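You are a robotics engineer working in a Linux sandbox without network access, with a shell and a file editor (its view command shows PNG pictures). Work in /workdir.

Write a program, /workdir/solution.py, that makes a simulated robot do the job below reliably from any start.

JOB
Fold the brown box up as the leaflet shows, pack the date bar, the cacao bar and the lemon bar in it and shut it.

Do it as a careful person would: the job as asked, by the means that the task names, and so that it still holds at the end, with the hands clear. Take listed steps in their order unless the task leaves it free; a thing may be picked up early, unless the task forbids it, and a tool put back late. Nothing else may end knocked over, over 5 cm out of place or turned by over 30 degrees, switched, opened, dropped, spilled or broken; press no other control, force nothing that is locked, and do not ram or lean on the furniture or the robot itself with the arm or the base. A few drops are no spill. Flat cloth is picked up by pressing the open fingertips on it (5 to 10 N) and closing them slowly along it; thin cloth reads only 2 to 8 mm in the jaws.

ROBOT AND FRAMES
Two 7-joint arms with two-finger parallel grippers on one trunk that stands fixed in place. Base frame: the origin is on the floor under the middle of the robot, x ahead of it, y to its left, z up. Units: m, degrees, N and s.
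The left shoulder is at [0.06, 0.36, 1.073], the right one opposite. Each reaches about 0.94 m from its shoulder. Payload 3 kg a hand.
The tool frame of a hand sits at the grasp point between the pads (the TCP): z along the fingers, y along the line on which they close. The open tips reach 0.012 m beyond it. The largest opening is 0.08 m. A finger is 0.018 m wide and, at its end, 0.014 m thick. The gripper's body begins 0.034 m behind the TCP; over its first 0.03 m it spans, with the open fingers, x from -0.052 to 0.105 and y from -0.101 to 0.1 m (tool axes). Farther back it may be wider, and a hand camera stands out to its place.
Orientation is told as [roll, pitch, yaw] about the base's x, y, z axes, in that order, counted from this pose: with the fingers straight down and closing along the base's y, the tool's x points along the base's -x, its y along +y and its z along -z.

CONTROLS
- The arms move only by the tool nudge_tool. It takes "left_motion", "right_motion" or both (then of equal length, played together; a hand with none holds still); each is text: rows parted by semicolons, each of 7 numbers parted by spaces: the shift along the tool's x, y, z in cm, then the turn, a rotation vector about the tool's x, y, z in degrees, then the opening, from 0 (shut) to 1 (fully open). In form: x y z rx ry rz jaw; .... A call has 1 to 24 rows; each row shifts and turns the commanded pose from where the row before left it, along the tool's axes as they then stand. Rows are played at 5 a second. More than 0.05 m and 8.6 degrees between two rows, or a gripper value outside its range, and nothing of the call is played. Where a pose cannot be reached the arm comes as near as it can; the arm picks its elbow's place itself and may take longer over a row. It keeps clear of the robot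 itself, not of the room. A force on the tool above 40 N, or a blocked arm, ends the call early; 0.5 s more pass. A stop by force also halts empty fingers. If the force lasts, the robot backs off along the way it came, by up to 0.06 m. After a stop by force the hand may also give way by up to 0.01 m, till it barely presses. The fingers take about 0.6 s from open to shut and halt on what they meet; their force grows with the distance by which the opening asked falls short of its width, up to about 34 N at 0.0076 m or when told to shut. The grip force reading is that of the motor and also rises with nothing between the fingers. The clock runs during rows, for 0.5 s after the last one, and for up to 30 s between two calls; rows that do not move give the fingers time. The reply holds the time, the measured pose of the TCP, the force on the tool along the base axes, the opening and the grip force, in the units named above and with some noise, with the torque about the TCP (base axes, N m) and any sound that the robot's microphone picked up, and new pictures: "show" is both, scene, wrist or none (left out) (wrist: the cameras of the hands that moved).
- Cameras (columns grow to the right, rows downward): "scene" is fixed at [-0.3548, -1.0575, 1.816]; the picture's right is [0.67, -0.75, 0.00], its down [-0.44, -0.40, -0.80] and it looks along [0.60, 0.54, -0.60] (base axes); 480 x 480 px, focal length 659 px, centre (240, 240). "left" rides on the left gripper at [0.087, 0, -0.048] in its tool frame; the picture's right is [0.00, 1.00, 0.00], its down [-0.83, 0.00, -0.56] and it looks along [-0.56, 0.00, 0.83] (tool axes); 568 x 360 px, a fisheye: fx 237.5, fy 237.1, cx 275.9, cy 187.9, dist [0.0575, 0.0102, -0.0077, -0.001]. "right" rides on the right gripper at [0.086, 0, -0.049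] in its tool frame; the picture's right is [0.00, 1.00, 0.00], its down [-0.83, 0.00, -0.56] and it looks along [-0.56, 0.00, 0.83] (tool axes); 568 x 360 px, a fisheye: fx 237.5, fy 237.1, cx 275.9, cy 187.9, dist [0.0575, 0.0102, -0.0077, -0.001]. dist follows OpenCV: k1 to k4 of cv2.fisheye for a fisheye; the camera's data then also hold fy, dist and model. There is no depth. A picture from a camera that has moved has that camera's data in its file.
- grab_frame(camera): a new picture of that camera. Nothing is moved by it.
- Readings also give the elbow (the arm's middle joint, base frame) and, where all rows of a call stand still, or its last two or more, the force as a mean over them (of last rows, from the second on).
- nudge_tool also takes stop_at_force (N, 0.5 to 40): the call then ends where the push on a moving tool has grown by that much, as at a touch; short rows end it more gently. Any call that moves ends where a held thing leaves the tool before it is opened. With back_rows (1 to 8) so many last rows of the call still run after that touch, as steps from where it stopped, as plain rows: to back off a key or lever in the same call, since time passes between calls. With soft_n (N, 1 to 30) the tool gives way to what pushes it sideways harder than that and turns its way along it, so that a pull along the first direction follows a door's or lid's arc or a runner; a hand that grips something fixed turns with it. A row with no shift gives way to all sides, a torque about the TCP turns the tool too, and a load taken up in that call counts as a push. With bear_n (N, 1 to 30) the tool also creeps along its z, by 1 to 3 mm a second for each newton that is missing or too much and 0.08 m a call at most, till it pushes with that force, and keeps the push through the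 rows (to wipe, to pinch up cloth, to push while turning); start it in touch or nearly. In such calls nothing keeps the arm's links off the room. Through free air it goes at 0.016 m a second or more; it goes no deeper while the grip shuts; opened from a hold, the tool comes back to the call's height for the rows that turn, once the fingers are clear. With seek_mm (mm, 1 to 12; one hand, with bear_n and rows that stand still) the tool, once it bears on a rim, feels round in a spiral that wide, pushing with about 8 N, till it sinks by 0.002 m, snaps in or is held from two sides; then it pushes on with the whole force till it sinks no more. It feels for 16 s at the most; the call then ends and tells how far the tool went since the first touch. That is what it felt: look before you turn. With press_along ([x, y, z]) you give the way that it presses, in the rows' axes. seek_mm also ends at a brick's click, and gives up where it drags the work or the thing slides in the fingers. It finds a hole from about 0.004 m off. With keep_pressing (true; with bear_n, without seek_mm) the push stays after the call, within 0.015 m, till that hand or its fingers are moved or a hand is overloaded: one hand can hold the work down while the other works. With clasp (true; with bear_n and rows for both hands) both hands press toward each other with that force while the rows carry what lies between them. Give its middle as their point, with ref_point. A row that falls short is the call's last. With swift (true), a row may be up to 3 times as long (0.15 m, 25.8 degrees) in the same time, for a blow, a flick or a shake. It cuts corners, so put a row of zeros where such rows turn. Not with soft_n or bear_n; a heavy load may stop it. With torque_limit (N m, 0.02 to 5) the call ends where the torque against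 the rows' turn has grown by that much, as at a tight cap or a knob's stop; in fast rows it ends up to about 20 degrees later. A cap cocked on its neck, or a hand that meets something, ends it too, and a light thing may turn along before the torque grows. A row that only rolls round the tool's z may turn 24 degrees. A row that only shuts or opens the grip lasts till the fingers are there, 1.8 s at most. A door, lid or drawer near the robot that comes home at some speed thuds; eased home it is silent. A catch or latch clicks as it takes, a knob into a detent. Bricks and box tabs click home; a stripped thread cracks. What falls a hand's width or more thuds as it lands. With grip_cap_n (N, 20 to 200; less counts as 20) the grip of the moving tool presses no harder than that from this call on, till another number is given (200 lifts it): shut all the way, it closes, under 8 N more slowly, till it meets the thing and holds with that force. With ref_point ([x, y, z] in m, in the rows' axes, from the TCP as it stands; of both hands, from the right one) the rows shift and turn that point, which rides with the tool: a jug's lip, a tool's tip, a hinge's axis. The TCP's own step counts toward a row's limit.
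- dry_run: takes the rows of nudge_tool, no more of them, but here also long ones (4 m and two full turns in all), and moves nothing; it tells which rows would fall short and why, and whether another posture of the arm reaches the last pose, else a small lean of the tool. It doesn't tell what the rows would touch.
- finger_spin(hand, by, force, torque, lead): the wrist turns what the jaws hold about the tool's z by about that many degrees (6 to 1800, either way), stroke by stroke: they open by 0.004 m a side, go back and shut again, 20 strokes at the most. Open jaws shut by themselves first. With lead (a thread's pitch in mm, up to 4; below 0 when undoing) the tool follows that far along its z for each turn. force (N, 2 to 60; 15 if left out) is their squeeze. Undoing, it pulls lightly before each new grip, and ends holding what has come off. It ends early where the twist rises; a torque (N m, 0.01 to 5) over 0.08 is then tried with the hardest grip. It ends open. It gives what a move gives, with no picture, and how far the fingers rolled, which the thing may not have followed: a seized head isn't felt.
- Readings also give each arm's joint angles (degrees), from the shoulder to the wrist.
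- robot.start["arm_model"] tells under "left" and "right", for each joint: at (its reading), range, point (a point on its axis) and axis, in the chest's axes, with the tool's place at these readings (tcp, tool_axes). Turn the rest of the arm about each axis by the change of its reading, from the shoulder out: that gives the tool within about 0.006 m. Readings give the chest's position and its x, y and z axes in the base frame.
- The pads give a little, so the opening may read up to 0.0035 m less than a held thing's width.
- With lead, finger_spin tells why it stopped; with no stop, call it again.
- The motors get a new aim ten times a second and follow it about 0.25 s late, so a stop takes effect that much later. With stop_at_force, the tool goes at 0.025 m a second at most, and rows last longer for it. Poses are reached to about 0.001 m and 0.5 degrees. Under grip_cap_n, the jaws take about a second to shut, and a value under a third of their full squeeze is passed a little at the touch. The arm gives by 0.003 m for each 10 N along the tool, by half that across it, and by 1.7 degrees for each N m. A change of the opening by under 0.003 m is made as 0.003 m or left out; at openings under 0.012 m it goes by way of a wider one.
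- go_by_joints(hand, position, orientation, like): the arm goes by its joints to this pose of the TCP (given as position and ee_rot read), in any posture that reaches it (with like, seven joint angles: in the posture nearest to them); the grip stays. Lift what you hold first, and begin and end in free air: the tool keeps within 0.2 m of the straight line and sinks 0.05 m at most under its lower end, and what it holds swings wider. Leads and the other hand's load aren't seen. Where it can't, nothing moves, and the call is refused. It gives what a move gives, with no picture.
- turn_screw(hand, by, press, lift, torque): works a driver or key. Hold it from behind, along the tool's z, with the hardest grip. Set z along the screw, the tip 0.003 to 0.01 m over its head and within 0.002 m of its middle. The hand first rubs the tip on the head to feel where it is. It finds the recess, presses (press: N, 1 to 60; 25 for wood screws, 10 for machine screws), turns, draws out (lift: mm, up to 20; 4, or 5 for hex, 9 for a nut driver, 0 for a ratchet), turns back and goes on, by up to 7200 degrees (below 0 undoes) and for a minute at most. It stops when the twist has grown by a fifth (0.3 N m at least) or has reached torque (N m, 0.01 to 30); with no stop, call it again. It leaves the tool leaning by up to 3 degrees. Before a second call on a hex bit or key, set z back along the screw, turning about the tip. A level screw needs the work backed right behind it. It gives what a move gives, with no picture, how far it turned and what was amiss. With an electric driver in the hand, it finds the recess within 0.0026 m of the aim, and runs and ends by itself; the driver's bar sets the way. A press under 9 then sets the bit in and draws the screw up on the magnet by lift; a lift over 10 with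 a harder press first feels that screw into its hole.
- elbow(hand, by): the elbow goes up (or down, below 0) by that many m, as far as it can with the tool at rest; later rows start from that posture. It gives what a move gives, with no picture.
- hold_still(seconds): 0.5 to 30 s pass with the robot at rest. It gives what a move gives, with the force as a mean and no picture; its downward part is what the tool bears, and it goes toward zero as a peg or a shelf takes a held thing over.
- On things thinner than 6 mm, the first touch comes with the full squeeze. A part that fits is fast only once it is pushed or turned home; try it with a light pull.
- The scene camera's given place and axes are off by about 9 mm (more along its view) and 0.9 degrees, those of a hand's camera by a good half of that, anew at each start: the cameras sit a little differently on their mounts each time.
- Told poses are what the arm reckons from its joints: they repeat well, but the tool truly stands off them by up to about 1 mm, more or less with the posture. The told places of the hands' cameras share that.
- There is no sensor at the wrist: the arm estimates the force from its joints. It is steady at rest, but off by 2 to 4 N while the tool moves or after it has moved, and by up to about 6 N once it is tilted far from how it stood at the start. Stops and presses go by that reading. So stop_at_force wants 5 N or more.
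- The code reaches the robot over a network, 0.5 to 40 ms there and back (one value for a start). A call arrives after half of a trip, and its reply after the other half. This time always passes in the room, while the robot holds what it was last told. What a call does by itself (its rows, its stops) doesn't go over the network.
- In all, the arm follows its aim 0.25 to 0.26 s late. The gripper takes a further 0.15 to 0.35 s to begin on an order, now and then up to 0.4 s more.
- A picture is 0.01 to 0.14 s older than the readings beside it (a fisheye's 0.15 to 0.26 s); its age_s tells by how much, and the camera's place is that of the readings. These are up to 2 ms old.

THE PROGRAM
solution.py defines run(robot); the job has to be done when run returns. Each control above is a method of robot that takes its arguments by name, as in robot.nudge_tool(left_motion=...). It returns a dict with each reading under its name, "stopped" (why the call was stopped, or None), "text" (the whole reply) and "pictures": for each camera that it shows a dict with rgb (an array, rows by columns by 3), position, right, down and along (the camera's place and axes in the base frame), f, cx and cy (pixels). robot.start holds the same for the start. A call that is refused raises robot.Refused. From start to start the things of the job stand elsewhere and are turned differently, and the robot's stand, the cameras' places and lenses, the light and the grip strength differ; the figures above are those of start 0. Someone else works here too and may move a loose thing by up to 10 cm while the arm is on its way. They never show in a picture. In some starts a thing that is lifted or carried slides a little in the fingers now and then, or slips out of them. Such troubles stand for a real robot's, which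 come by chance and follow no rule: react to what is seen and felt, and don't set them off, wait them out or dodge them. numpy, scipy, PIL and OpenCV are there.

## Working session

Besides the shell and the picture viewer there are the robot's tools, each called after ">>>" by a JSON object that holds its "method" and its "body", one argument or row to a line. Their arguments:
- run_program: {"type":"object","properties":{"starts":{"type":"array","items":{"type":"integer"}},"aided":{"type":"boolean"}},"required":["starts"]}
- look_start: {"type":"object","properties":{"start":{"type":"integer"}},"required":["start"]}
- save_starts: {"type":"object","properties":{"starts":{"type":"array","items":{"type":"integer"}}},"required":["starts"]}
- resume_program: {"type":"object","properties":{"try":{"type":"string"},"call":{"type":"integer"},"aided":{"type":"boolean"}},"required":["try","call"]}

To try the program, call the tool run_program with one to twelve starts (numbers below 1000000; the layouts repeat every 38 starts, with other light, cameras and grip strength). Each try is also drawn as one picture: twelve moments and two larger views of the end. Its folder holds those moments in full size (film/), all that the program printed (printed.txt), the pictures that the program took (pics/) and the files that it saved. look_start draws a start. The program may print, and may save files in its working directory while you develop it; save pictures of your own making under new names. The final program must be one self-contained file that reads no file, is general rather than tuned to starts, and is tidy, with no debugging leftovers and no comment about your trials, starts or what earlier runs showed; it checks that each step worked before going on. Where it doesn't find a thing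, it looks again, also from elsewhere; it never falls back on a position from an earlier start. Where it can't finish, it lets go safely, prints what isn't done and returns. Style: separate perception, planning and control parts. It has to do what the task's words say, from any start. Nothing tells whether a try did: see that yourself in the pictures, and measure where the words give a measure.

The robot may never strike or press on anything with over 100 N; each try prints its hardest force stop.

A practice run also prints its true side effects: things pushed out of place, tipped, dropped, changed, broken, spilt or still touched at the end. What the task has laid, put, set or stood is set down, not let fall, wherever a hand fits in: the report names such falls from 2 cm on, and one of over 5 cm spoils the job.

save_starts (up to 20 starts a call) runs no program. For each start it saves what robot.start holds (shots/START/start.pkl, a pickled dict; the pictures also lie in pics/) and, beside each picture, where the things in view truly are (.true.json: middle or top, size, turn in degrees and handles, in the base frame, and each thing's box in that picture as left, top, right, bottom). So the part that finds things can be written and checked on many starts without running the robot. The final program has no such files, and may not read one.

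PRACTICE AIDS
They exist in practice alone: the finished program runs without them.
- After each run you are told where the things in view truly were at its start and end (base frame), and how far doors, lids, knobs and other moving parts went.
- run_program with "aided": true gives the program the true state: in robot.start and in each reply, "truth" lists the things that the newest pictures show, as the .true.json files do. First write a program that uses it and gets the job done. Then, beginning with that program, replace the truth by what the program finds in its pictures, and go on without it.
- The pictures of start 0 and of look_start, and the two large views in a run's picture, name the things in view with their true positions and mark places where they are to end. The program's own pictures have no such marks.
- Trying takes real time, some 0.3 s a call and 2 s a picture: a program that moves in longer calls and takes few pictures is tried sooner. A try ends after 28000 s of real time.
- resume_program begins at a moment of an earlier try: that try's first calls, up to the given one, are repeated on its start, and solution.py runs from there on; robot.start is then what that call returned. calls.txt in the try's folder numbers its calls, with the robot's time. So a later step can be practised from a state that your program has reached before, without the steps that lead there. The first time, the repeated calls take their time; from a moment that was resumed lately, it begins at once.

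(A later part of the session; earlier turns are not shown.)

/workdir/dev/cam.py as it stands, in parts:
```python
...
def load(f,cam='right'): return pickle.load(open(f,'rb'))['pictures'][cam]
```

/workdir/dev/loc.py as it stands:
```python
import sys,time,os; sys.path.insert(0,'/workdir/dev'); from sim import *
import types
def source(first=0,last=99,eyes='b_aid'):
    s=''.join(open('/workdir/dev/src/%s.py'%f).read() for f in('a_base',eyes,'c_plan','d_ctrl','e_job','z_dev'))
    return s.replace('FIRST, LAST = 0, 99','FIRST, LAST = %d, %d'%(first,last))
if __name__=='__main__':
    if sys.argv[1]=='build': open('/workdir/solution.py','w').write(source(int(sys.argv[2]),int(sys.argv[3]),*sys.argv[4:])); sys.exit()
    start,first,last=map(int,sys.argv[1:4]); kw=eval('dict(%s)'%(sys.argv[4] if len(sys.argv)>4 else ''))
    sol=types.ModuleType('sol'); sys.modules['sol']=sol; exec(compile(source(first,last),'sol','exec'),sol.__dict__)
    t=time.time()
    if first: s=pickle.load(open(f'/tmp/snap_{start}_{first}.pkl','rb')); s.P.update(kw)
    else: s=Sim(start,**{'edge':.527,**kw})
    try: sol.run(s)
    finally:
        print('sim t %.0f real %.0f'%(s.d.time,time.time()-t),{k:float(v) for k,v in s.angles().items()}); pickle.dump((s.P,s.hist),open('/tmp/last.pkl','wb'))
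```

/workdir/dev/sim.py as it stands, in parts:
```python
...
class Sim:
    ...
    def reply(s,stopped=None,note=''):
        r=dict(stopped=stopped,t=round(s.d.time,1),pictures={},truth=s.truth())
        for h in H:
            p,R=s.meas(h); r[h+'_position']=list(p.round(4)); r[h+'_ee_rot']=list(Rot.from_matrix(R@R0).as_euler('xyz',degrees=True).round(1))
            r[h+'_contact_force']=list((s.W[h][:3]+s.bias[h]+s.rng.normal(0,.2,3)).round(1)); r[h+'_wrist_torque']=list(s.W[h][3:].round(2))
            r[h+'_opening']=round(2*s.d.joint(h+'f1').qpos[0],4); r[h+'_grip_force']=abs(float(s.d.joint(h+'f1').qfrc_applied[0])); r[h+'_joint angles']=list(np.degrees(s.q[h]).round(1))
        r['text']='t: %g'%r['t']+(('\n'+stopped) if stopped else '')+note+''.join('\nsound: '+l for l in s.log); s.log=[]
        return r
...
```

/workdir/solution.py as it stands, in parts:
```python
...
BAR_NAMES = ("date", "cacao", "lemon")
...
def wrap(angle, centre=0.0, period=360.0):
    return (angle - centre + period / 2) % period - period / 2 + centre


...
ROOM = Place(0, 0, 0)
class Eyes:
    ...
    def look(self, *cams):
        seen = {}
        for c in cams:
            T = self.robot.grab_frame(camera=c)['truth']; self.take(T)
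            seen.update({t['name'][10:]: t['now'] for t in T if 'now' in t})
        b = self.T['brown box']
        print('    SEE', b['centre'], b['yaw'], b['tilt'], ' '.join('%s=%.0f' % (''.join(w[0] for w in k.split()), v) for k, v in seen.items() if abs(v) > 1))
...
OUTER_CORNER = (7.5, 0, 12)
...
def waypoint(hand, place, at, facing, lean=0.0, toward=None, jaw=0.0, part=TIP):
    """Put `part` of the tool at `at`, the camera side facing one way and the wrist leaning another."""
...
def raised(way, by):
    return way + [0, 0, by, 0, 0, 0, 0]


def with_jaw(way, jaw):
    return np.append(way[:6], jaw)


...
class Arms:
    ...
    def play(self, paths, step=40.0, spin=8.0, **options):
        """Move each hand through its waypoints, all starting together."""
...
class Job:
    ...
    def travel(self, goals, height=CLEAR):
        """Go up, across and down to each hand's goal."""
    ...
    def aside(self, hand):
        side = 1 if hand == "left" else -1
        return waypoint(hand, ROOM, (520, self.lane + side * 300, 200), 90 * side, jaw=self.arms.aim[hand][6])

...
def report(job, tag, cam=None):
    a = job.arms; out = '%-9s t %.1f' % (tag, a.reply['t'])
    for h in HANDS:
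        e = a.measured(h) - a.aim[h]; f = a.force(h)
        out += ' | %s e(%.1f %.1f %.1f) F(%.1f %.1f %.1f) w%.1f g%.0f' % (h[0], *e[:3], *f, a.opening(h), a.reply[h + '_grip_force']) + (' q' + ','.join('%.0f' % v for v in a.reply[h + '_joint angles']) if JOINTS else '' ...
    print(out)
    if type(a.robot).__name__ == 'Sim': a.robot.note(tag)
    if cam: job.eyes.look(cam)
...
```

```bash
cd /workdir; python3 - <<'E'
import json,numpy as np
for s in range(38):
    T={}
    for c in ['scene','right','left']:
        for t in json.load(open(f'shots/{s}/pics/000_{c}.true.json'))['things']: T[t['name']]=t
    b=T['brown box']
    o=[(n,t) for n,t in T.items() if not n.startswith('brown box') and not n.endswith(' bar')]
    print(s,'box',b['centre'][:2],int(b['yaw']),'|',' '.join('%s(%.0f,%.0f,%.0f)'%(n[0],*(np.array(T[n+' bar']['centre'][:2])*1000),T[n+' bar']['yaw']%180) for n in('date','cacao','lemon')), set(tuple(T[n+' bar']['size']) for n in('date','cacao','lemon')),'|',' '.join('%s(%.0f,%.0f,h%.0f)'%(n[:8],t['centre'][0]*1000,t['centre'][1]*1000,t.get('foot_top_z',[0,.74])[1]*1000-740) for n,t in o if 'centre' in t))
E
```

```text
0 box [0.694, -0.196] 168 | d(584,208,169) c(698,83,39) l(734,194,77) {(0.034, 0.095, 0.019)} | pothos c(777,285,h150) glass tu(723,375,h141) cutting (750,285,h74)
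1 box [0.642, -0.163] 176 | d(613,154,143) c(695,129,174) l(808,141,87) {(0.034, 0.095, 0.019)} | pothos c(723,285,h150) glass tu(669,375,h141)
2 box [0.679, -0.195] -170 | d(604,109,53) c(699,87,9) l(816,107,55) {(0.034, 0.095, 0.019)} | pothos c(777,285,h150) glass tu(723,375,h141)
3 box [0.736, -0.271] 151 | d(596,132,150) c(810,29,3) l(609,6,179) {(0.034, 0.095, 0.019)} | pothos c(777,235,h150) glass tu(723,325,h141) cutting (750,235,h74)
4 box [0.693, -0.174] 157 | d(615,105,111) c(739,27,69) l(846,40,149) {(0.034, 0.095, 0.019)} | pothos c(831,185,h150) glass tu(777,275,h141) cutting (750,185,h74)
5 box [0.661, -0.07] -159 | d(581,140,176) c(737,201,40) l(613,265,120) {(0.034, 0.095, 0.019)} | pothos c(831,385,h150) glass tu(777,475,h141) cutting (750,385,h74)
6 box [0.687, -0.125] -172 | d(588,235,34) c(818,144,149) l(701,98,104) {(0.034, 0.095, 0.019)} | pothos c(723,335,h150)
7 box [0.678, -0.197] -163 | d(577,57,29) c(733,74,101) l(852,159,53) {(0.034, 0.095, 0.019)} | pothos c(777,285,h150) glass tu(723,375,h141) cutting (750,285,h74)
8 box [0.713, -0.129] -162 | d(659,159,21) c(788,49,77) l(912,134,139) {(0.034, 0.095, 0.019)} | pothos c(777,285,h150) glass tu(723,375,h141) cutting (750,285,h74)
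9 box [0.666, -0.173] -178 | d(617,122,123) c(859,130,46) l(734,106,115) {(0.034, 0.095, 0.019)} | pothos c(777,285,h150) glass tu(723,375,h141) cutting (750,285,h74)
10 box [0.704, -0.184] 179 | d(647,110,160) c(816,47,40) l(747,190,167) {(0.034, 0.095, 0.019)} | pothos c(723,285,h150) glass tu(723,375,h141)
11 box [0.741, -0.163] 19 | d(849,137,148) c(628,210,66) l(851,260,80) {(0.034, 0.095, 0.019)} | pothos c(777,385,h150) glass tu(723,475,h141) cutting (750,385,h74)
12 box [0.712, -0.254] 165 | d(612,65,54) c(824,116,7) l(785,4,67) {(0.034, 0.095, 0.019)} | pothos c(831,235,h150) glass tu(831,325,h141) cutting (750,235,h74)
13 box [0.722, -0.226] 167 | d(597,-35,76) c(870,85,75) l(717,2,10) {(0.034, 0.095, 0.019)} | pothos c(831,185,h150) glass tu(777,275,h141) cutting (750,185,h74) tube hol(750,275,h30)
14 box [0.652, -0.187] -167 | d(594,78,31) c(709,186,173) l(779,78,0) {(0.034, 0.095, 0.019)} | pothos c(831,285,h150) glass tu(777,375,h141) cutting (750,285,h74) tube hol(750,375,h30)
15 box [0.717, -0.181] -179 | d(681,100,11) c(723,197,85) l(856,143,23) {(0.034, 0.095, 0.019)} | pothos c(669,285,h150)
16 box [0.64, -0.278] 172 | d(623,4,21) c(686,106,114) l(834,48,36) {(0.034, 0.095, 0.019)} | pothos c(831,185,h150) glass tu(777,275,h141) cutting (750,185,h74)
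17 box [0.695, -0.2] 170 | d(569,45,7) c(766,127,132) l(661,141,13) {(0.034, 0.095, 0.019)} | pothos c(723,285,h150)
18 box [0.71, -0.234] -179 | d(574,28,170) c(681,22,135) l(831,7,110) {(0.034, 0.095, 0.019)} | pothos c(777,185,h150) glass tu(723,275,h141) cutting (750,185,h74)
19 box [0.642, -0.173] -177 | d(815,136,144) c(638,212,73) l(629,100,19) {(0.034, 0.095, 0.019)} | pothos c(831,285,h150) glass tu(777,375,h141) cutting (750,285,h74) tube hol(750,375,h30)
20 box [0.658, -0.118] -161 | d(629,230,36) c(687,131,83) l(786,245,118) {(0.034, 0.095, 0.019)} | pothos c(723,335,h150) glass tu(669,425,h141)
21 box [0.722, -0.177] -175 | d(592,68,7) c(726,96,82) l(823,192,16) {(0.034, 0.095, 0.019)} | pothos c(831,285,h150) glass tu(777,375,h141) cutting (750,285,h74)
22 box [0.695, -0.185] 173 | d(603,156,90) c(783,100,23) l(595,38,165) {(0.034, 0.095, 0.019)} | pothos c(831,285,h150) glass tu(831,375,h141) cutting (750,285,h74) tube hol(750,375,h30)
23 box [0.668, -0.127] -168 | d(613,122,0) c(771,177,92) l(776,44,97) {(0.034, 0.095, 0.019)} | pothos c(777,285,h150) glass tu(723,375,h141) cutting (750,285,h74)
24 box [0.671, -0.198] 158 | d(587,185,23) c(790,188,171) l(693,106,158) {(0.034, 0.095, 0.019)} | pothos c(723,285,h150)
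25 box [0.694, -0.221] -176 | d(715,141,3) c(780,11,103) l(857,118,29) {(0.034, 0.095, 0.019)} | pothos c(777,235,h150) glass tu(723,325,h141) cutting (750,235,h74)
26 box [0.698, -0.225] -176 | d(605,133,147) c(747,153,119) l(680,22,116) {(0.034, 0.095, 0.019)} | pothos c(777,235,h150) glass tu(777,325,h141) cutting (750,235,h74)
27 box [0.698, -0.285] 18 | d(611,204,116) c(803,82,20) l(675,110,110) {(0.034, 0.095, 0.019)} | pothos c(777,285,h150) glass tu(723,375,h141) cutting (750,285,h74)
28 box [0.675, -0.139] 172 | d(665,169,80) c(762,66,70) l(769,190,7) {(0.034, 0.095, 0.019)} | pothos c(777,285,h150) glass tu(723,375,h141) cutting (750,285,h74)
29 box [0.671, -0.227] -177 | d(635,196,64) c(736,60,152) l(592,98,50) {(0.034, 0.095, 0.019)} | pothos c(777,285,h150) glass tu(723,375,h141) cutting (750,285,h74)
30 box [0.71, -0.083] -180 | d(725,188,54) c(863,28,5) l(806,106,0) {(0.034, 0.095, 0.019)} | pothos c(777,285,h150) glass tu(723,375,h141) cutting (750,285,h74)
31 box [0.677, -0.19] 162 | d(619,25,163) c(805,88,78) l(806,-6,139) {(0.034, 0.095, 0.019)} | pothos c(777,185,h150) glass tu(723,275,h141)
32 box [0.697, -0.259] -19 | d(610,131,32) c(865,111,104) l(722,112,172) {(0.034, 0.095, 0.019)} | pothos c(723,235,h150) glass tu(723,325,h141)
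33 box [0.702, -0.223] 175 | d(893,84,121) c(681,68,97) l(698,-20,112) {(0.034, 0.095, 0.019)} | pothos c(831,185,h150) glass tu(777,275,h141) cutting (750,185,h74)
34 box [0.72, -0.237] -175 | d(608,-34,72) c(778,115,98) l(763,-42,83) {(0.034, 0.095, 0.019)} | pothos c(777,185,h150) glass tu(723,275,h141)
35 box [0.691, -0.288] 160 | d(612,-12,148) c(763,19,116) l(871,51,5) {(0.034, 0.095, 0.019)} | pothos c(831,185,h150) glass tu(777,275,h141) cutting (750,185,h74) tube hol(750,275,h30)
36 box [0.668, -0.15] -169 | d(756,111,89) c(605,166,158) l(713,239,98) {(0.034, 0.095, 0.019)} | pothos c(777,335,h150) glass tu(669,425,h141)
37 box [0.693, -0.139] -147 | d(611,66,51) c(712,155,158) l(867,188,110) {(0.034, 0.095, 0.019)} | pothos c(831,285,h150) glass tu(777,375,h141) cutting (750,285,h74) tube hol(750,375,h30)
```

```bash
cd /workdir; python3 - <<'E'
import json,numpy as np,cv2
for s in (26,13):
    T=[]
    for c in ['scene','right','left']:
        for t in json.load(open(f'shots/{s}/pics/000_{c}.true.json'))['things']:
            if not t['name'].startswith('brown') and not t['name'].endswith('bar'): print(s,c,t)
ims=[]
for s in (26,13,24,33):
    a=cv2.imread(f'shots/{s}/pics/000_left.png'); b=cv2.imread(f'shots/{s}/pics/000_scene.png')
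    ims.append(np.hstack([cv2.resize(a,(757,480)),b]))
cv2.imwrite('dev/v/a.png',np.vstack(ims[:3]))
E
```

```text
26 scene {'name': 'pothos cutting', 'centre': [0.669, 0.235, 0.824], 'size': [0.037, 0.032, 0.132], 'yaw': -20.0, 'tilt': 0, 'foot_top_z': [0.758, 0.89], 'box': [200, 106, 204, 123]}
26 scene {'name': 'pothos cutting', 'centre': [0.723, 0.235, 0.824], 'size': [0.037, 0.032, 0.132], 'yaw': 20.0, 'tilt': 0, 'foot_top_z': [0.758, 0.89]}
26 scene {'name': 'glass tube', 'centre': [0.669, 0.325, 0.813], 'size': [0.027, 0.027, 0.135], 'yaw': -90.0, 'tilt': 0, 'foot_top_z': [0.746, 0.881]}
26 scene {'name': 'pothos cutting', 'centre': [0.777, 0.235, 0.824], 'size': [0.037, 0.032, 0.132], 'yaw': -5.0, 'tilt': 0, 'foot_top_z': [0.758, 0.89]}
26 scene {'name': 'glass tube', 'centre': [0.723, 0.325, 0.813], 'size': [0.027, 0.027, 0.135], 'yaw': -90.0, 'tilt': 0, 'foot_top_z': [0.746, 0.881]}
26 scene {'name': 'cutting holder', 'centre': [0.75, 0.235, 0.777], 'size': [0.052, 0.232, 0.074], 'yaw': -90.0, 'tilt': 0, 'foot_top_z': [0.74, 0.814], 'box': [192, 117, 211, 156]}
26 scene {'name': 'glass tube', 'centre': [0.777, 0.325, 0.813], 'size': [0.027, 0.027, 0.135], 'yaw': -90.0, 'tilt': 0, 'foot_top_z': [0.746, 0.881]}
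26 right {'name': 'pothos cutting', 'centre': [0.669, 0.235, 0.824], 'size': [0.037, 0.032, 0.132], 'yaw': -20.0, 'tilt': 0, 'foot_top_z': [0.758, 0.89], 'box': [542, 180, 565, 209]}
26 right {'name': 'pothos cutting', 'centre': [0.723, 0.235, 0.824], 'size': [0.037, 0.032, 0.132], 'yaw': 20.0, 'tilt': 0, 'foot_top_z': [0.758, 0.89], 'box': [528, 198, 565, 245]}
26 right {'name': 'glass tube', 'centre': [0.669, 0.325, 0.813], 'size': [0.027, 0.027, 0.135], 'yaw': -90.0, 'tilt': 0, 'foot_top_z': [0.746, 0.881]}
26 right {'name': 'pothos cutting', 'centre': [0.777, 0.235, 0.824], 'size': [0.037, 0.032, 0.132], 'yaw': -5.0, 'tilt': 0, 'foot_top_z': [0.758, 0.89], 'box': [514, 212, 563, 273]}
26 right {'name': 'glass tube', 'centre': [0.723, 0.325, 0.813], 'size': [0.027, 0.027, 0.135], 'yaw': -90.0, 'tilt': 0, 'foot_top_z': [0.746, 0.881], 'box': [555, 206, 564, 222]}
26 right {'name': 'cutting holder', 'centre': [0.75, 0.235, 0.777], 'size': [0.052, 0.232, 0.074], 'yaw': -90.0, 'tilt': 0, 'foot_top_z': [0.74, 0.814], 'box': [492, 160, 564, 266]}
26 right {'name': 'glass tube', 'centre': [0.777, 0.325, 0.813], 'size': [0.027, 0.027, 0.135], 'yaw': -90.0, 'tilt': 0, 'foot_top_z': [0.746, 0.881], 'box': [542, 222, 563, 253]}
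26 left {'name': 'pothos cutting', 'centre': [0.669, 0.235, 0.824], 'size': [0.037, 0.032, 0.132], 'yaw': -20.0, 'tilt': 0, 'foot_top_z': [0.758, 0.89], 'box': [283, 184, 317, 245]}
26 left {'name': 'pothos cutting', 'centre': [0.723, 0.235, 0.824], 'size': [0.037, 0.032, 0.132], 'yaw': 20.0, 'tilt': 0, 'foot_top_z': [0.758, 0.89], 'box': [282, 219, 312, 271]}
26 left {'name': 'glass tube', 'centre': [0.669, 0.325, 0.813], 'size': [0.027, 0.027, 0.135], 'yaw': -90.0, 'tilt': 0, 'foot_top_z': [0.746, 0.881], 'box': [346, 167, 398, 243]}
26 left {'name': 'pothos cutting', 'centre': [0.777, 0.235, 0.824], 'size': [0.037, 0.032, 0.132], 'yaw': -5.0, 'tilt': 0, 'foot_top_z': [0.758, 0.89], 'box': [282, 246, 308, 298]}
26 left {'name': 'glass tube', 'centre': [0.723, 0.325, 0.813], 'size': [0.027, 0.027, 0.135], 'yaw': -90.0, 'tilt': 0, 'foot_top_z': [0.746, 0.881], 'box': [340, 198, 377, 260]}
26 left {'name': 'cutting holder', 'centre': [0.75, 0.235, 0.777], 'size': [0.052, 0.232, 0.074], 'yaw': -90.0, 'tilt': 0, 'foot_top_z': [0.74, 0.814], 'box': [275, 144, 319, 285]}
26 left {'name': 'glass tube', 'centre': [0.777, 0.325, 0.813], 'size': [0.027, 0.027, 0.135], 'yaw': -90.0, 'tilt': 0, 'foot_top_z': [0.746, 0.881], 'box': [333, 225, 367, 296]}
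13 scene {'name': 'pothos cutting', 'centre': [0.669, 0.185, 0.824], 'size': [0.037, 0.032, 0.132], 'yaw': -20.0, 'tilt': 0, 'foot_top_z': [0.758, 0.89]}
13 scene {'name': 'pothos cutting', 'centre': [0.723, 0.185, 0.824], 'size': [0.037, 0.032, 0.132], 'yaw': 20.0, 'tilt': 0, 'foot_top_z': [0.758, 0.89], 'box': [209, 121, 222, 173]}
13 scene {'name': 'glass tube', 'centre': [0.669, 0.275, 0.813], 'size': [0.027, 0.027, 0.135], 'yaw': -90.0, 'tilt': 0, 'foot_top_z': [0.746, 0.881]}
13 scene {'name': 'pothos cutting', 'centre': [0.777, 0.185, 0.824], 'size': [0.037, 0.032, 0.132], 'yaw': -5.0, 'tilt': 0, 'foot_top_z': [0.758, 0.89], 'box': [228, 116, 243, 167]}
13 scene {'name': 'glass tube', 'centre': [0.723, 0.275, 0.813], 'size': [0.027, 0.027, 0.135], 'yaw': -90.0, 'tilt': 0, 'foot_top_z': [0.746, 0.881]}
13 scene {'name': 'cutting holder', 'centre': [0.75, 0.185, 0.777], 'size': [0.052, 0.232, 0.074], 'yaw': -90.0, 'tilt': 0, 'foot_top_z': [0.74, 0.814], 'box': [212, 135, 272, 184]}
13 scene {'name': 'pothos cutting', 'centre': [0.831, 0.185, 0.824], 'size': [0.037, 0.032, 0.132], 'yaw': 10.0, 'tilt': 0, 'foot_top_z': [0.758, 0.89], 'box': [249, 112, 262, 164]}
13 scene {'name': 'glass tube', 'centre': [0.777, 0.275, 0.813], 'size': [0.027, 0.027, 0.135], 'yaw': -90.0, 'tilt': 0, 'foot_top_z': [0.746, 0.881], 'box': [215, 105, 226, 145]}
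13 scene {'name': 'tube holder', 'centre': [0.75, 0.275, 0.755], 'size': [0.052, 0.22, 0.03], 'yaw': -90.0, 'tilt': 0, 'foot_top_z': [0.74, 0.77], 'box': [217, 136, 254, 163]}
13 right {'name': 'pothos cutting', 'centre': [0.669, 0.185, 0.824], 'size': [0.037, 0.032, 0.132], 'yaw': -20.0, 'tilt': 0, 'foot_top_z': [0.758, 0.89], 'box': [476, 211, 522, 267]}
13 right {'name': 'pothos cutting', 'centre': [0.723, 0.185, 0.824], 'size': [0.037, 0.032, 0.132], 'yaw': 20.0, 'tilt': 0, 'foot_top_z': [0.758, 0.89], 'box': [466, 226, 512, 280]}
13 right {'name': 'glass tube', 'centre': [0.669, 0.275, 0.813], 'size': [0.027, 0.027, 0.135], 'yaw': -90.0, 'tilt': 0, 'foot_top_z': [0.746, 0.881], 'box': [502, 210, 541, 259]}
13 right {'name': 'pothos cutting', 'centre': [0.777, 0.185, 0.824], 'size': [0.037, 0.032, 0.132], 'yaw': -5.0, 'tilt': 0, 'foot_top_z': [0.758, 0.89], 'box': [455, 241, 500, 296]}
13 right {'name': 'glass tube', 'centre': [0.723, 0.275, 0.813], 'size': [0.027, 0.027, 0.135], 'yaw': -90.0, 'tilt': 0, 'foot_top_z': [0.746, 0.881], 'box': [494, 231, 530, 275]}
13 right {'name': 'cutting holder', 'centre': [0.75, 0.185, 0.777], 'size': [0.052, 0.232, 0.074], 'yaw': -90.0, 'tilt': 0, 'foot_top_z': [0.74, 0.814], 'box': [437, 199, 510, 288]}
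13 right {'name': 'pothos cutting', 'centre': [0.831, 0.185, 0.824], 'size': [0.037, 0.032, 0.132], 'yaw': 10.0, 'tilt': 0, 'foot_top_z': [0.758, 0.89], 'box': [446, 254, 489, 308]}
13 right {'name': 'glass tube', 'centre': [0.777, 0.275, 0.813], 'size': [0.027, 0.027, 0.135], 'yaw': -90.0, 'tilt': 0, 'foot_top_z': [0.746, 0.881], 'box': [484, 241, 519, 288]}
13 right {'name': 'tube holder', 'centre': [0.75, 0.275, 0.755], 'size': [0.052, 0.22, 0.03], 'yaw': -90.0, 'tilt': 0, 'foot_top_z': [0.74, 0.77], 'box': [462, 201, 518, 266]}
13 left {'name': 'pothos cutting', 'centre': [0.669, 0.185, 0.824], 'size': [0.037, 0.032, 0.132], 'yaw': -20.0, 'tilt': 0, 'foot_top_z': [0.758, 0.89], 'box': [308, 176, 343, 231]}
13 left {'name': 'pothos cutting', 'centre': [0.723, 0.185, 0.824], 'size': [0.037, 0.032, 0.132], 'yaw': 20.0, 'tilt': 0, 'foot_top_z': [0.758, 0.89], 'box': [305, 209, 338, 257]}
13 left {'name': 'glass tube', 'centre': [0.669, 0.275, 0.813], 'size': [0.027, 0.027, 0.135], 'yaw': -90.0, 'tilt': 0, 'foot_top_z': [0.746, 0.881], 'box': [364, 161, 415, 228]}
13 left {'name': 'pothos cutting', 'centre': [0.777, 0.185, 0.824], 'size': [0.037, 0.032, 0.132], 'yaw': -5.0, 'tilt': 0, 'foot_top_z': [0.758, 0.89], 'box': [302, 236, 331, 285]}
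13 left {'name': 'glass tube', 'centre': [0.723, 0.275, 0.813], 'size': [0.027, 0.027, 0.135], 'yaw': -90.0, 'tilt': 0, 'foot_top_z': [0.746, 0.881], 'box': [357, 191, 402, 259]}
13 left {'name': 'cutting holder', 'centre': [0.75, 0.185, 0.777], 'size': [0.052, 0.232, 0.074], 'yaw': -90.0, 'tilt': 0, 'foot_top_z': [0.74, 0.814], 'box': [292, 139, 343, 275]}
13 left {'name': 'pothos cutting', 'centre': [0.831, 0.185, 0.824], 'size': [0.037, 0.032, 0.132], 'yaw': 10.0, 'tilt': 0, 'foot_top_z': [0.758, 0.89], 'box': [300, 258, 326, 302]}
13 left {'name': 'glass tube', 'centre': [0.777, 0.275, 0.813], 'size': [0.027, 0.027, 0.135], 'yaw': -90.0, 'tilt': 0, 'foot_top_z': [0.746, 0.881], 'box': [352, 216, 385, 261]}
13 left {'name': 'tube holder', 'centre': [0.75, 0.275, 0.755], 'size': [0.052, 0.22, 0.03], 'yaw': -90.0, 'tilt': 0, 'foot_top_z': [0.74, 0.77], 'box': [336, 143, 393, 254]}
```

View /workdir/dev/v/a.png

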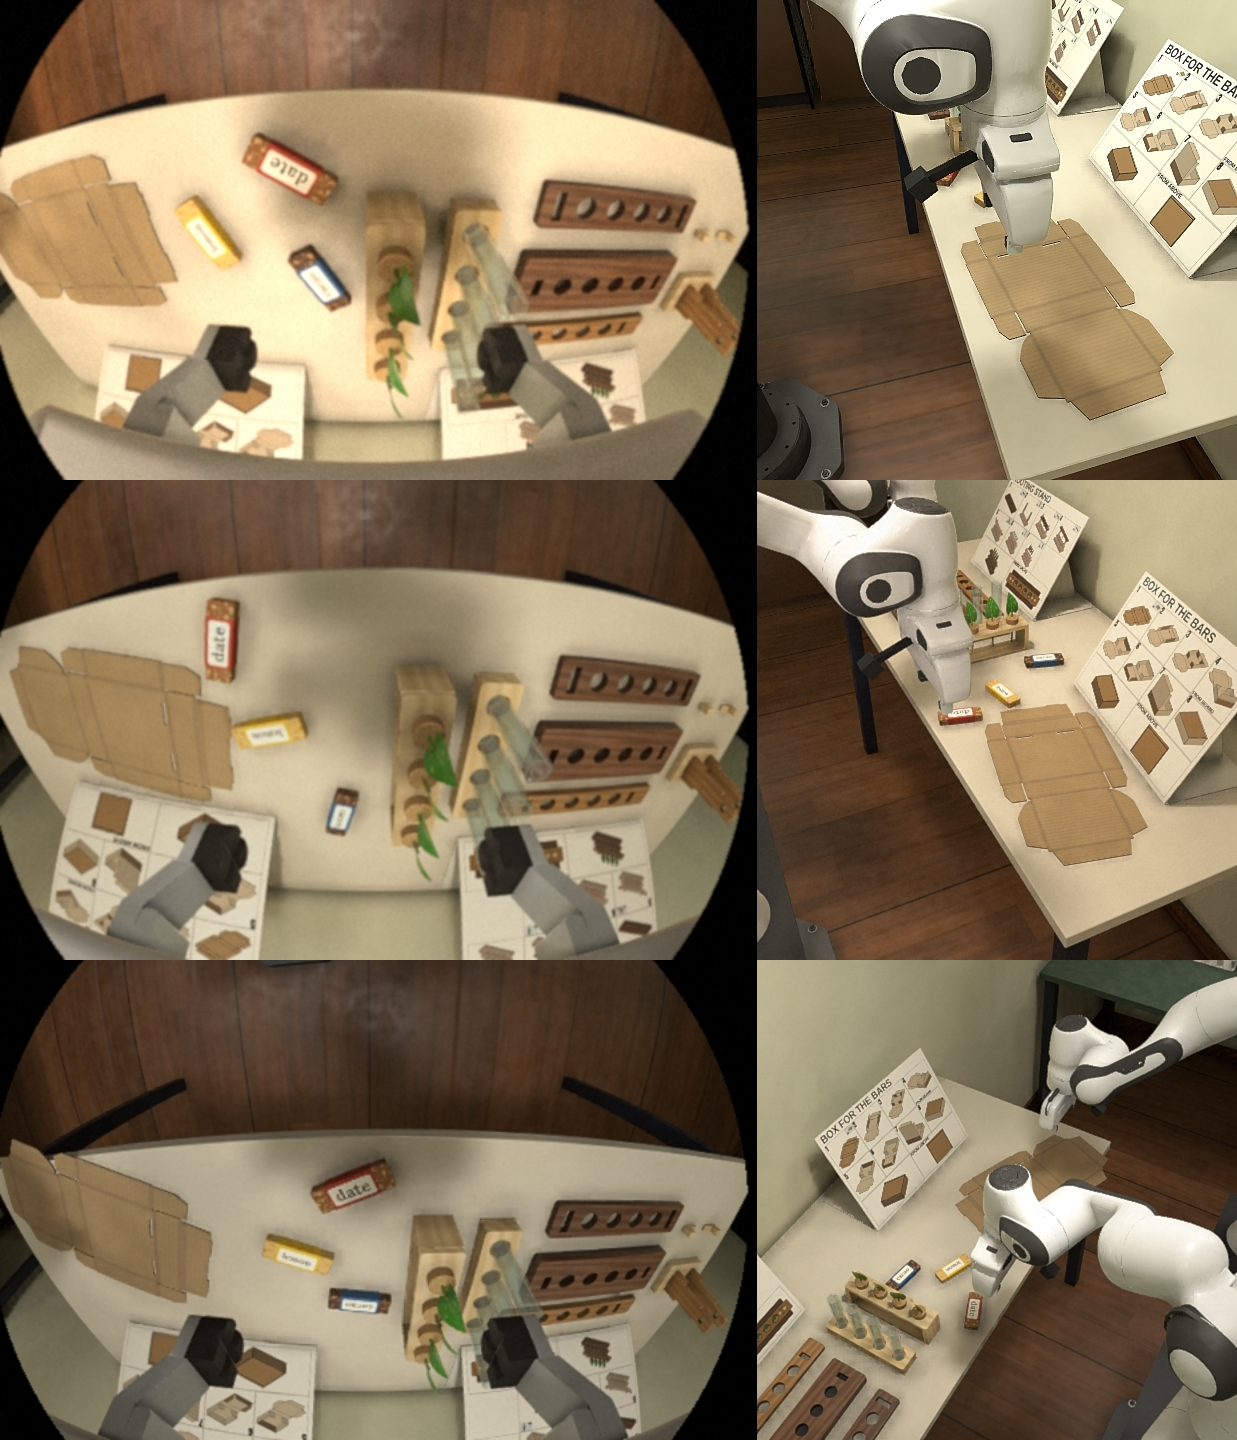

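```bash
cd /workdir; cat > dev/layouts.py <<'E'
import json,numpy as np
def layout(s):
    T={}; Y=None
    for c in ['scene','right','left']:
        for t in json.load(open(f'/workdir/shots/{s}/pics/000_{c}.true.json'))['things']:
            T[t['name']]=t
            if t['name']=='pothos cutting': Y=t['centre'][1]*1000
    bars={n:(*(np.array(T[n+' bar']['centre'][:2])*1000),T[n+' bar']['yaw']) for n in('date','cacao','lemon')}
    b=T['brown box']
    return (b['centre'][0]*1000,b['centre'][1]*1000,b['yaw']),bars,Y
E
python3 - <<'E'
import sys; sys.path.insert(0,'dev')
from layouts import *
def rect(c,a,lo,hi):
    u=np.array([np.cos(np.radians(a)),np.sin(np.radians(a))]); v=np.array([-u[1],u[0]])
    t=np.linspace(0,1,12); P=[(lo[0]+(hi[0]-lo[0])*p,lo[1]+(hi[1]-lo[1])*q) for p in t for q in t]
    return np.array([c+p*u+q*v for p,q in P])
def dist(P,Y): 
    d=np.maximum(np.abs(P-[750,Y])-[116,26],0); ins=(np.abs(P-[750,Y])-[116,26]).max(1)
    return np.where(ins<0,ins,np.linalg.norm(d,axis=1)).min()
for s in range(38):
    box,bars,Y=layout(s); out=[]
    for n,(x,y,a) in bars.items():
        c=np.array([x,y]); ax=np.array([np.cos(np.radians(a+90)),np.sin(np.radians(a+90))])
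        def cl(off):
            return max(dist(np.vstack([rect(c+off*ax,f,(-19,-101),(19,101)),rect(c+off*ax,f,(-52,-20),(110,20))]),Y) for f in(a+90,a-90))
        c0=cl(0)
        if c0<20: out.append('%s gap %.0f centre %.0f dir %.0f: hand %.0f, offset %.0f'%(n,dist(rect(c,a,(-17,-47),(17,47)),Y),dist(c[None],Y),(a+90)%180,c0,max(cl(-25),cl(25))))
    if out: print(s,out)
E
```

```text
0 ['lemon gap 38 centre 65 dir 167: hand -23, offset -25']
1 ['lemon gap 99 centre 118 dir 177: hand 16, offset 17']
4 ['date gap 21 centre 57 dir 21: hand 17, offset 26']
6 ['date gap 63 centre 87 dir 124: hand 2, offset 22']
10 ['lemon gap 19 centre 69 dir 77: hand 14, offset 38']
11 ['lemon gap 74 centre 99 dir 170: hand -4, offset 8']
13 ['cacao gap 45 centre 74 dir 165: hand 7, offset 30']
14 ['cacao gap 24 centre 73 dir 83: hand 19, offset 44']
15 ['cacao gap 41 centre 62 dir 175: hand -22, offset -20']
16 ['cacao gap 18 centre 53 dir 24: hand -26, offset -13']
19 ['cacao gap 27 centre 47 dir 163: hand -26, offset -18']
20 ['date gap 36 centre 79 dir 126: hand 4, offset 24', 'lemon gap 27 centre 64 dir 28: hand -26, offset -22']
21 ['lemon gap 17 centre 67 dir 106: hand 12, offset 36']
22 ['date gap 86 centre 108 dir 0: hand 12, offset 37']
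23 ['cacao gap 63 centre 82 dir 2: hand -20, offset -19']
24 ['date gap 55 centre 88 dir 113: hand 17, offset 40', 'cacao gap 22 centre 71 dir 81: hand 17, offset 41']
25 ['date gap 20 centre 68 dir 93: hand 15, offset 40']
26 ['cacao gap 18 centre 56 dir 29: hand -26, offset -26']
27 ['date gap 19 centre 60 dir 26: hand 14, offset 26']
28 ['date gap 66 centre 90 dir 170: hand -13, offset -8', 'lemon gap 20 centre 69 dir 97: hand 15, offset 40']
29 ['date gap 39 centre 63 dir 154: hand -26, offset -22']
30 ['date gap 30 centre 71 dir 144: hand -22, offset -7']
31 ['cacao gap 45 centre 71 dir 168: hand -26, offset -23']
32 ['date gap 45 centre 82 dir 122: hand 8, offset 30', 'cacao gap 78 centre 98 dir 14: hand -5, offset 1']
33 ['date gap 61 centre 80 dir 31: hand -16, offset -8', 'cacao gap 68 centre 91 dir 7: hand -12, offset -9']
34 ['cacao gap 21 centre 44 dir 8: hand -22, offset -20']
36 ['lemon gap 47 centre 70 dir 8: hand -25, offset -21']
37 ['lemon gap 50 centre 71 dir 20: hand -26, offset -22']
```

```bash
cd /workdir; cat > dev/x2.py <<'E'
def run(robot):
    job = Job(robot); arms = job.arms; eyes = job.eyes
    eyes.look("left", "right", "scene")
    key = tuple(np.round(eyes.box.xy).astype(int).tolist())
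    mode, v = {(679, -195): ('g', 32), (736, -271): ('g', 29.5), (712, -254): ('g', 27), (678, -197): ('d', 3), (666, -173): ('d', 7)}[key]
    print(mode, v)
    arms.play({"right": [job.aside("right")]})
    def say(name):
        eyes.look("left"); t = eyes.T[name + ' bar']; print('     BAR', name, t['centre'], t['yaw'], t['tilt'], t['size'])
    for name in BAR_NAMES:
        bar = eyes.bar(name); print(name, bar)
        if mode == 'g':
            facing = wrap(bar.yaw + 90, 170, 180) - bar.yaw
            pick = waypoint("left", bar, (0, 0, 5), facing, jaw=56)
            job.travel({"left": raised(pick, 40)}, 160)
            g = with_jaw(pick, v)
            arms.play({"left": [pick] * 2 + [g] * 5}, 20); report(job, "picked"); print(arms.reply["left_grip_force"])
            arms.play({"left": [raised(g, 60)] * 6}, 20); report(job, "lifted"); print(arms.reply["left_grip_force"]); say(name)
            arms.play({"left": [g] + [pick] * 3 + [raised(pick, 60)]}, 20); say(name)
        else:
            p = waypoint("left", ROOM, (*bar.xy, 19), 270, 10, part=OUTER_CORNER)
            job.travel({"left": raised(p, 20)}, 160)
            arms.play({"left": [raised(p, 3)] * 3}, 10); report(job, "over")
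            arms.play({"left": [raised(p, -v)] * 3}, 3); report(job, "pressed")
            q = raised(p, -v) + [0, -30, 0, 0, 0, 0, 0]
            arms.play({"left": [q]}, 8); report(job, "dragged")
            arms.play({"left": [raised(q, 70)]}); say(name)
E
python3 dev/loc.py build 6 6; cat dev/x2.py >> solution.py
```

```text
(no output)
```

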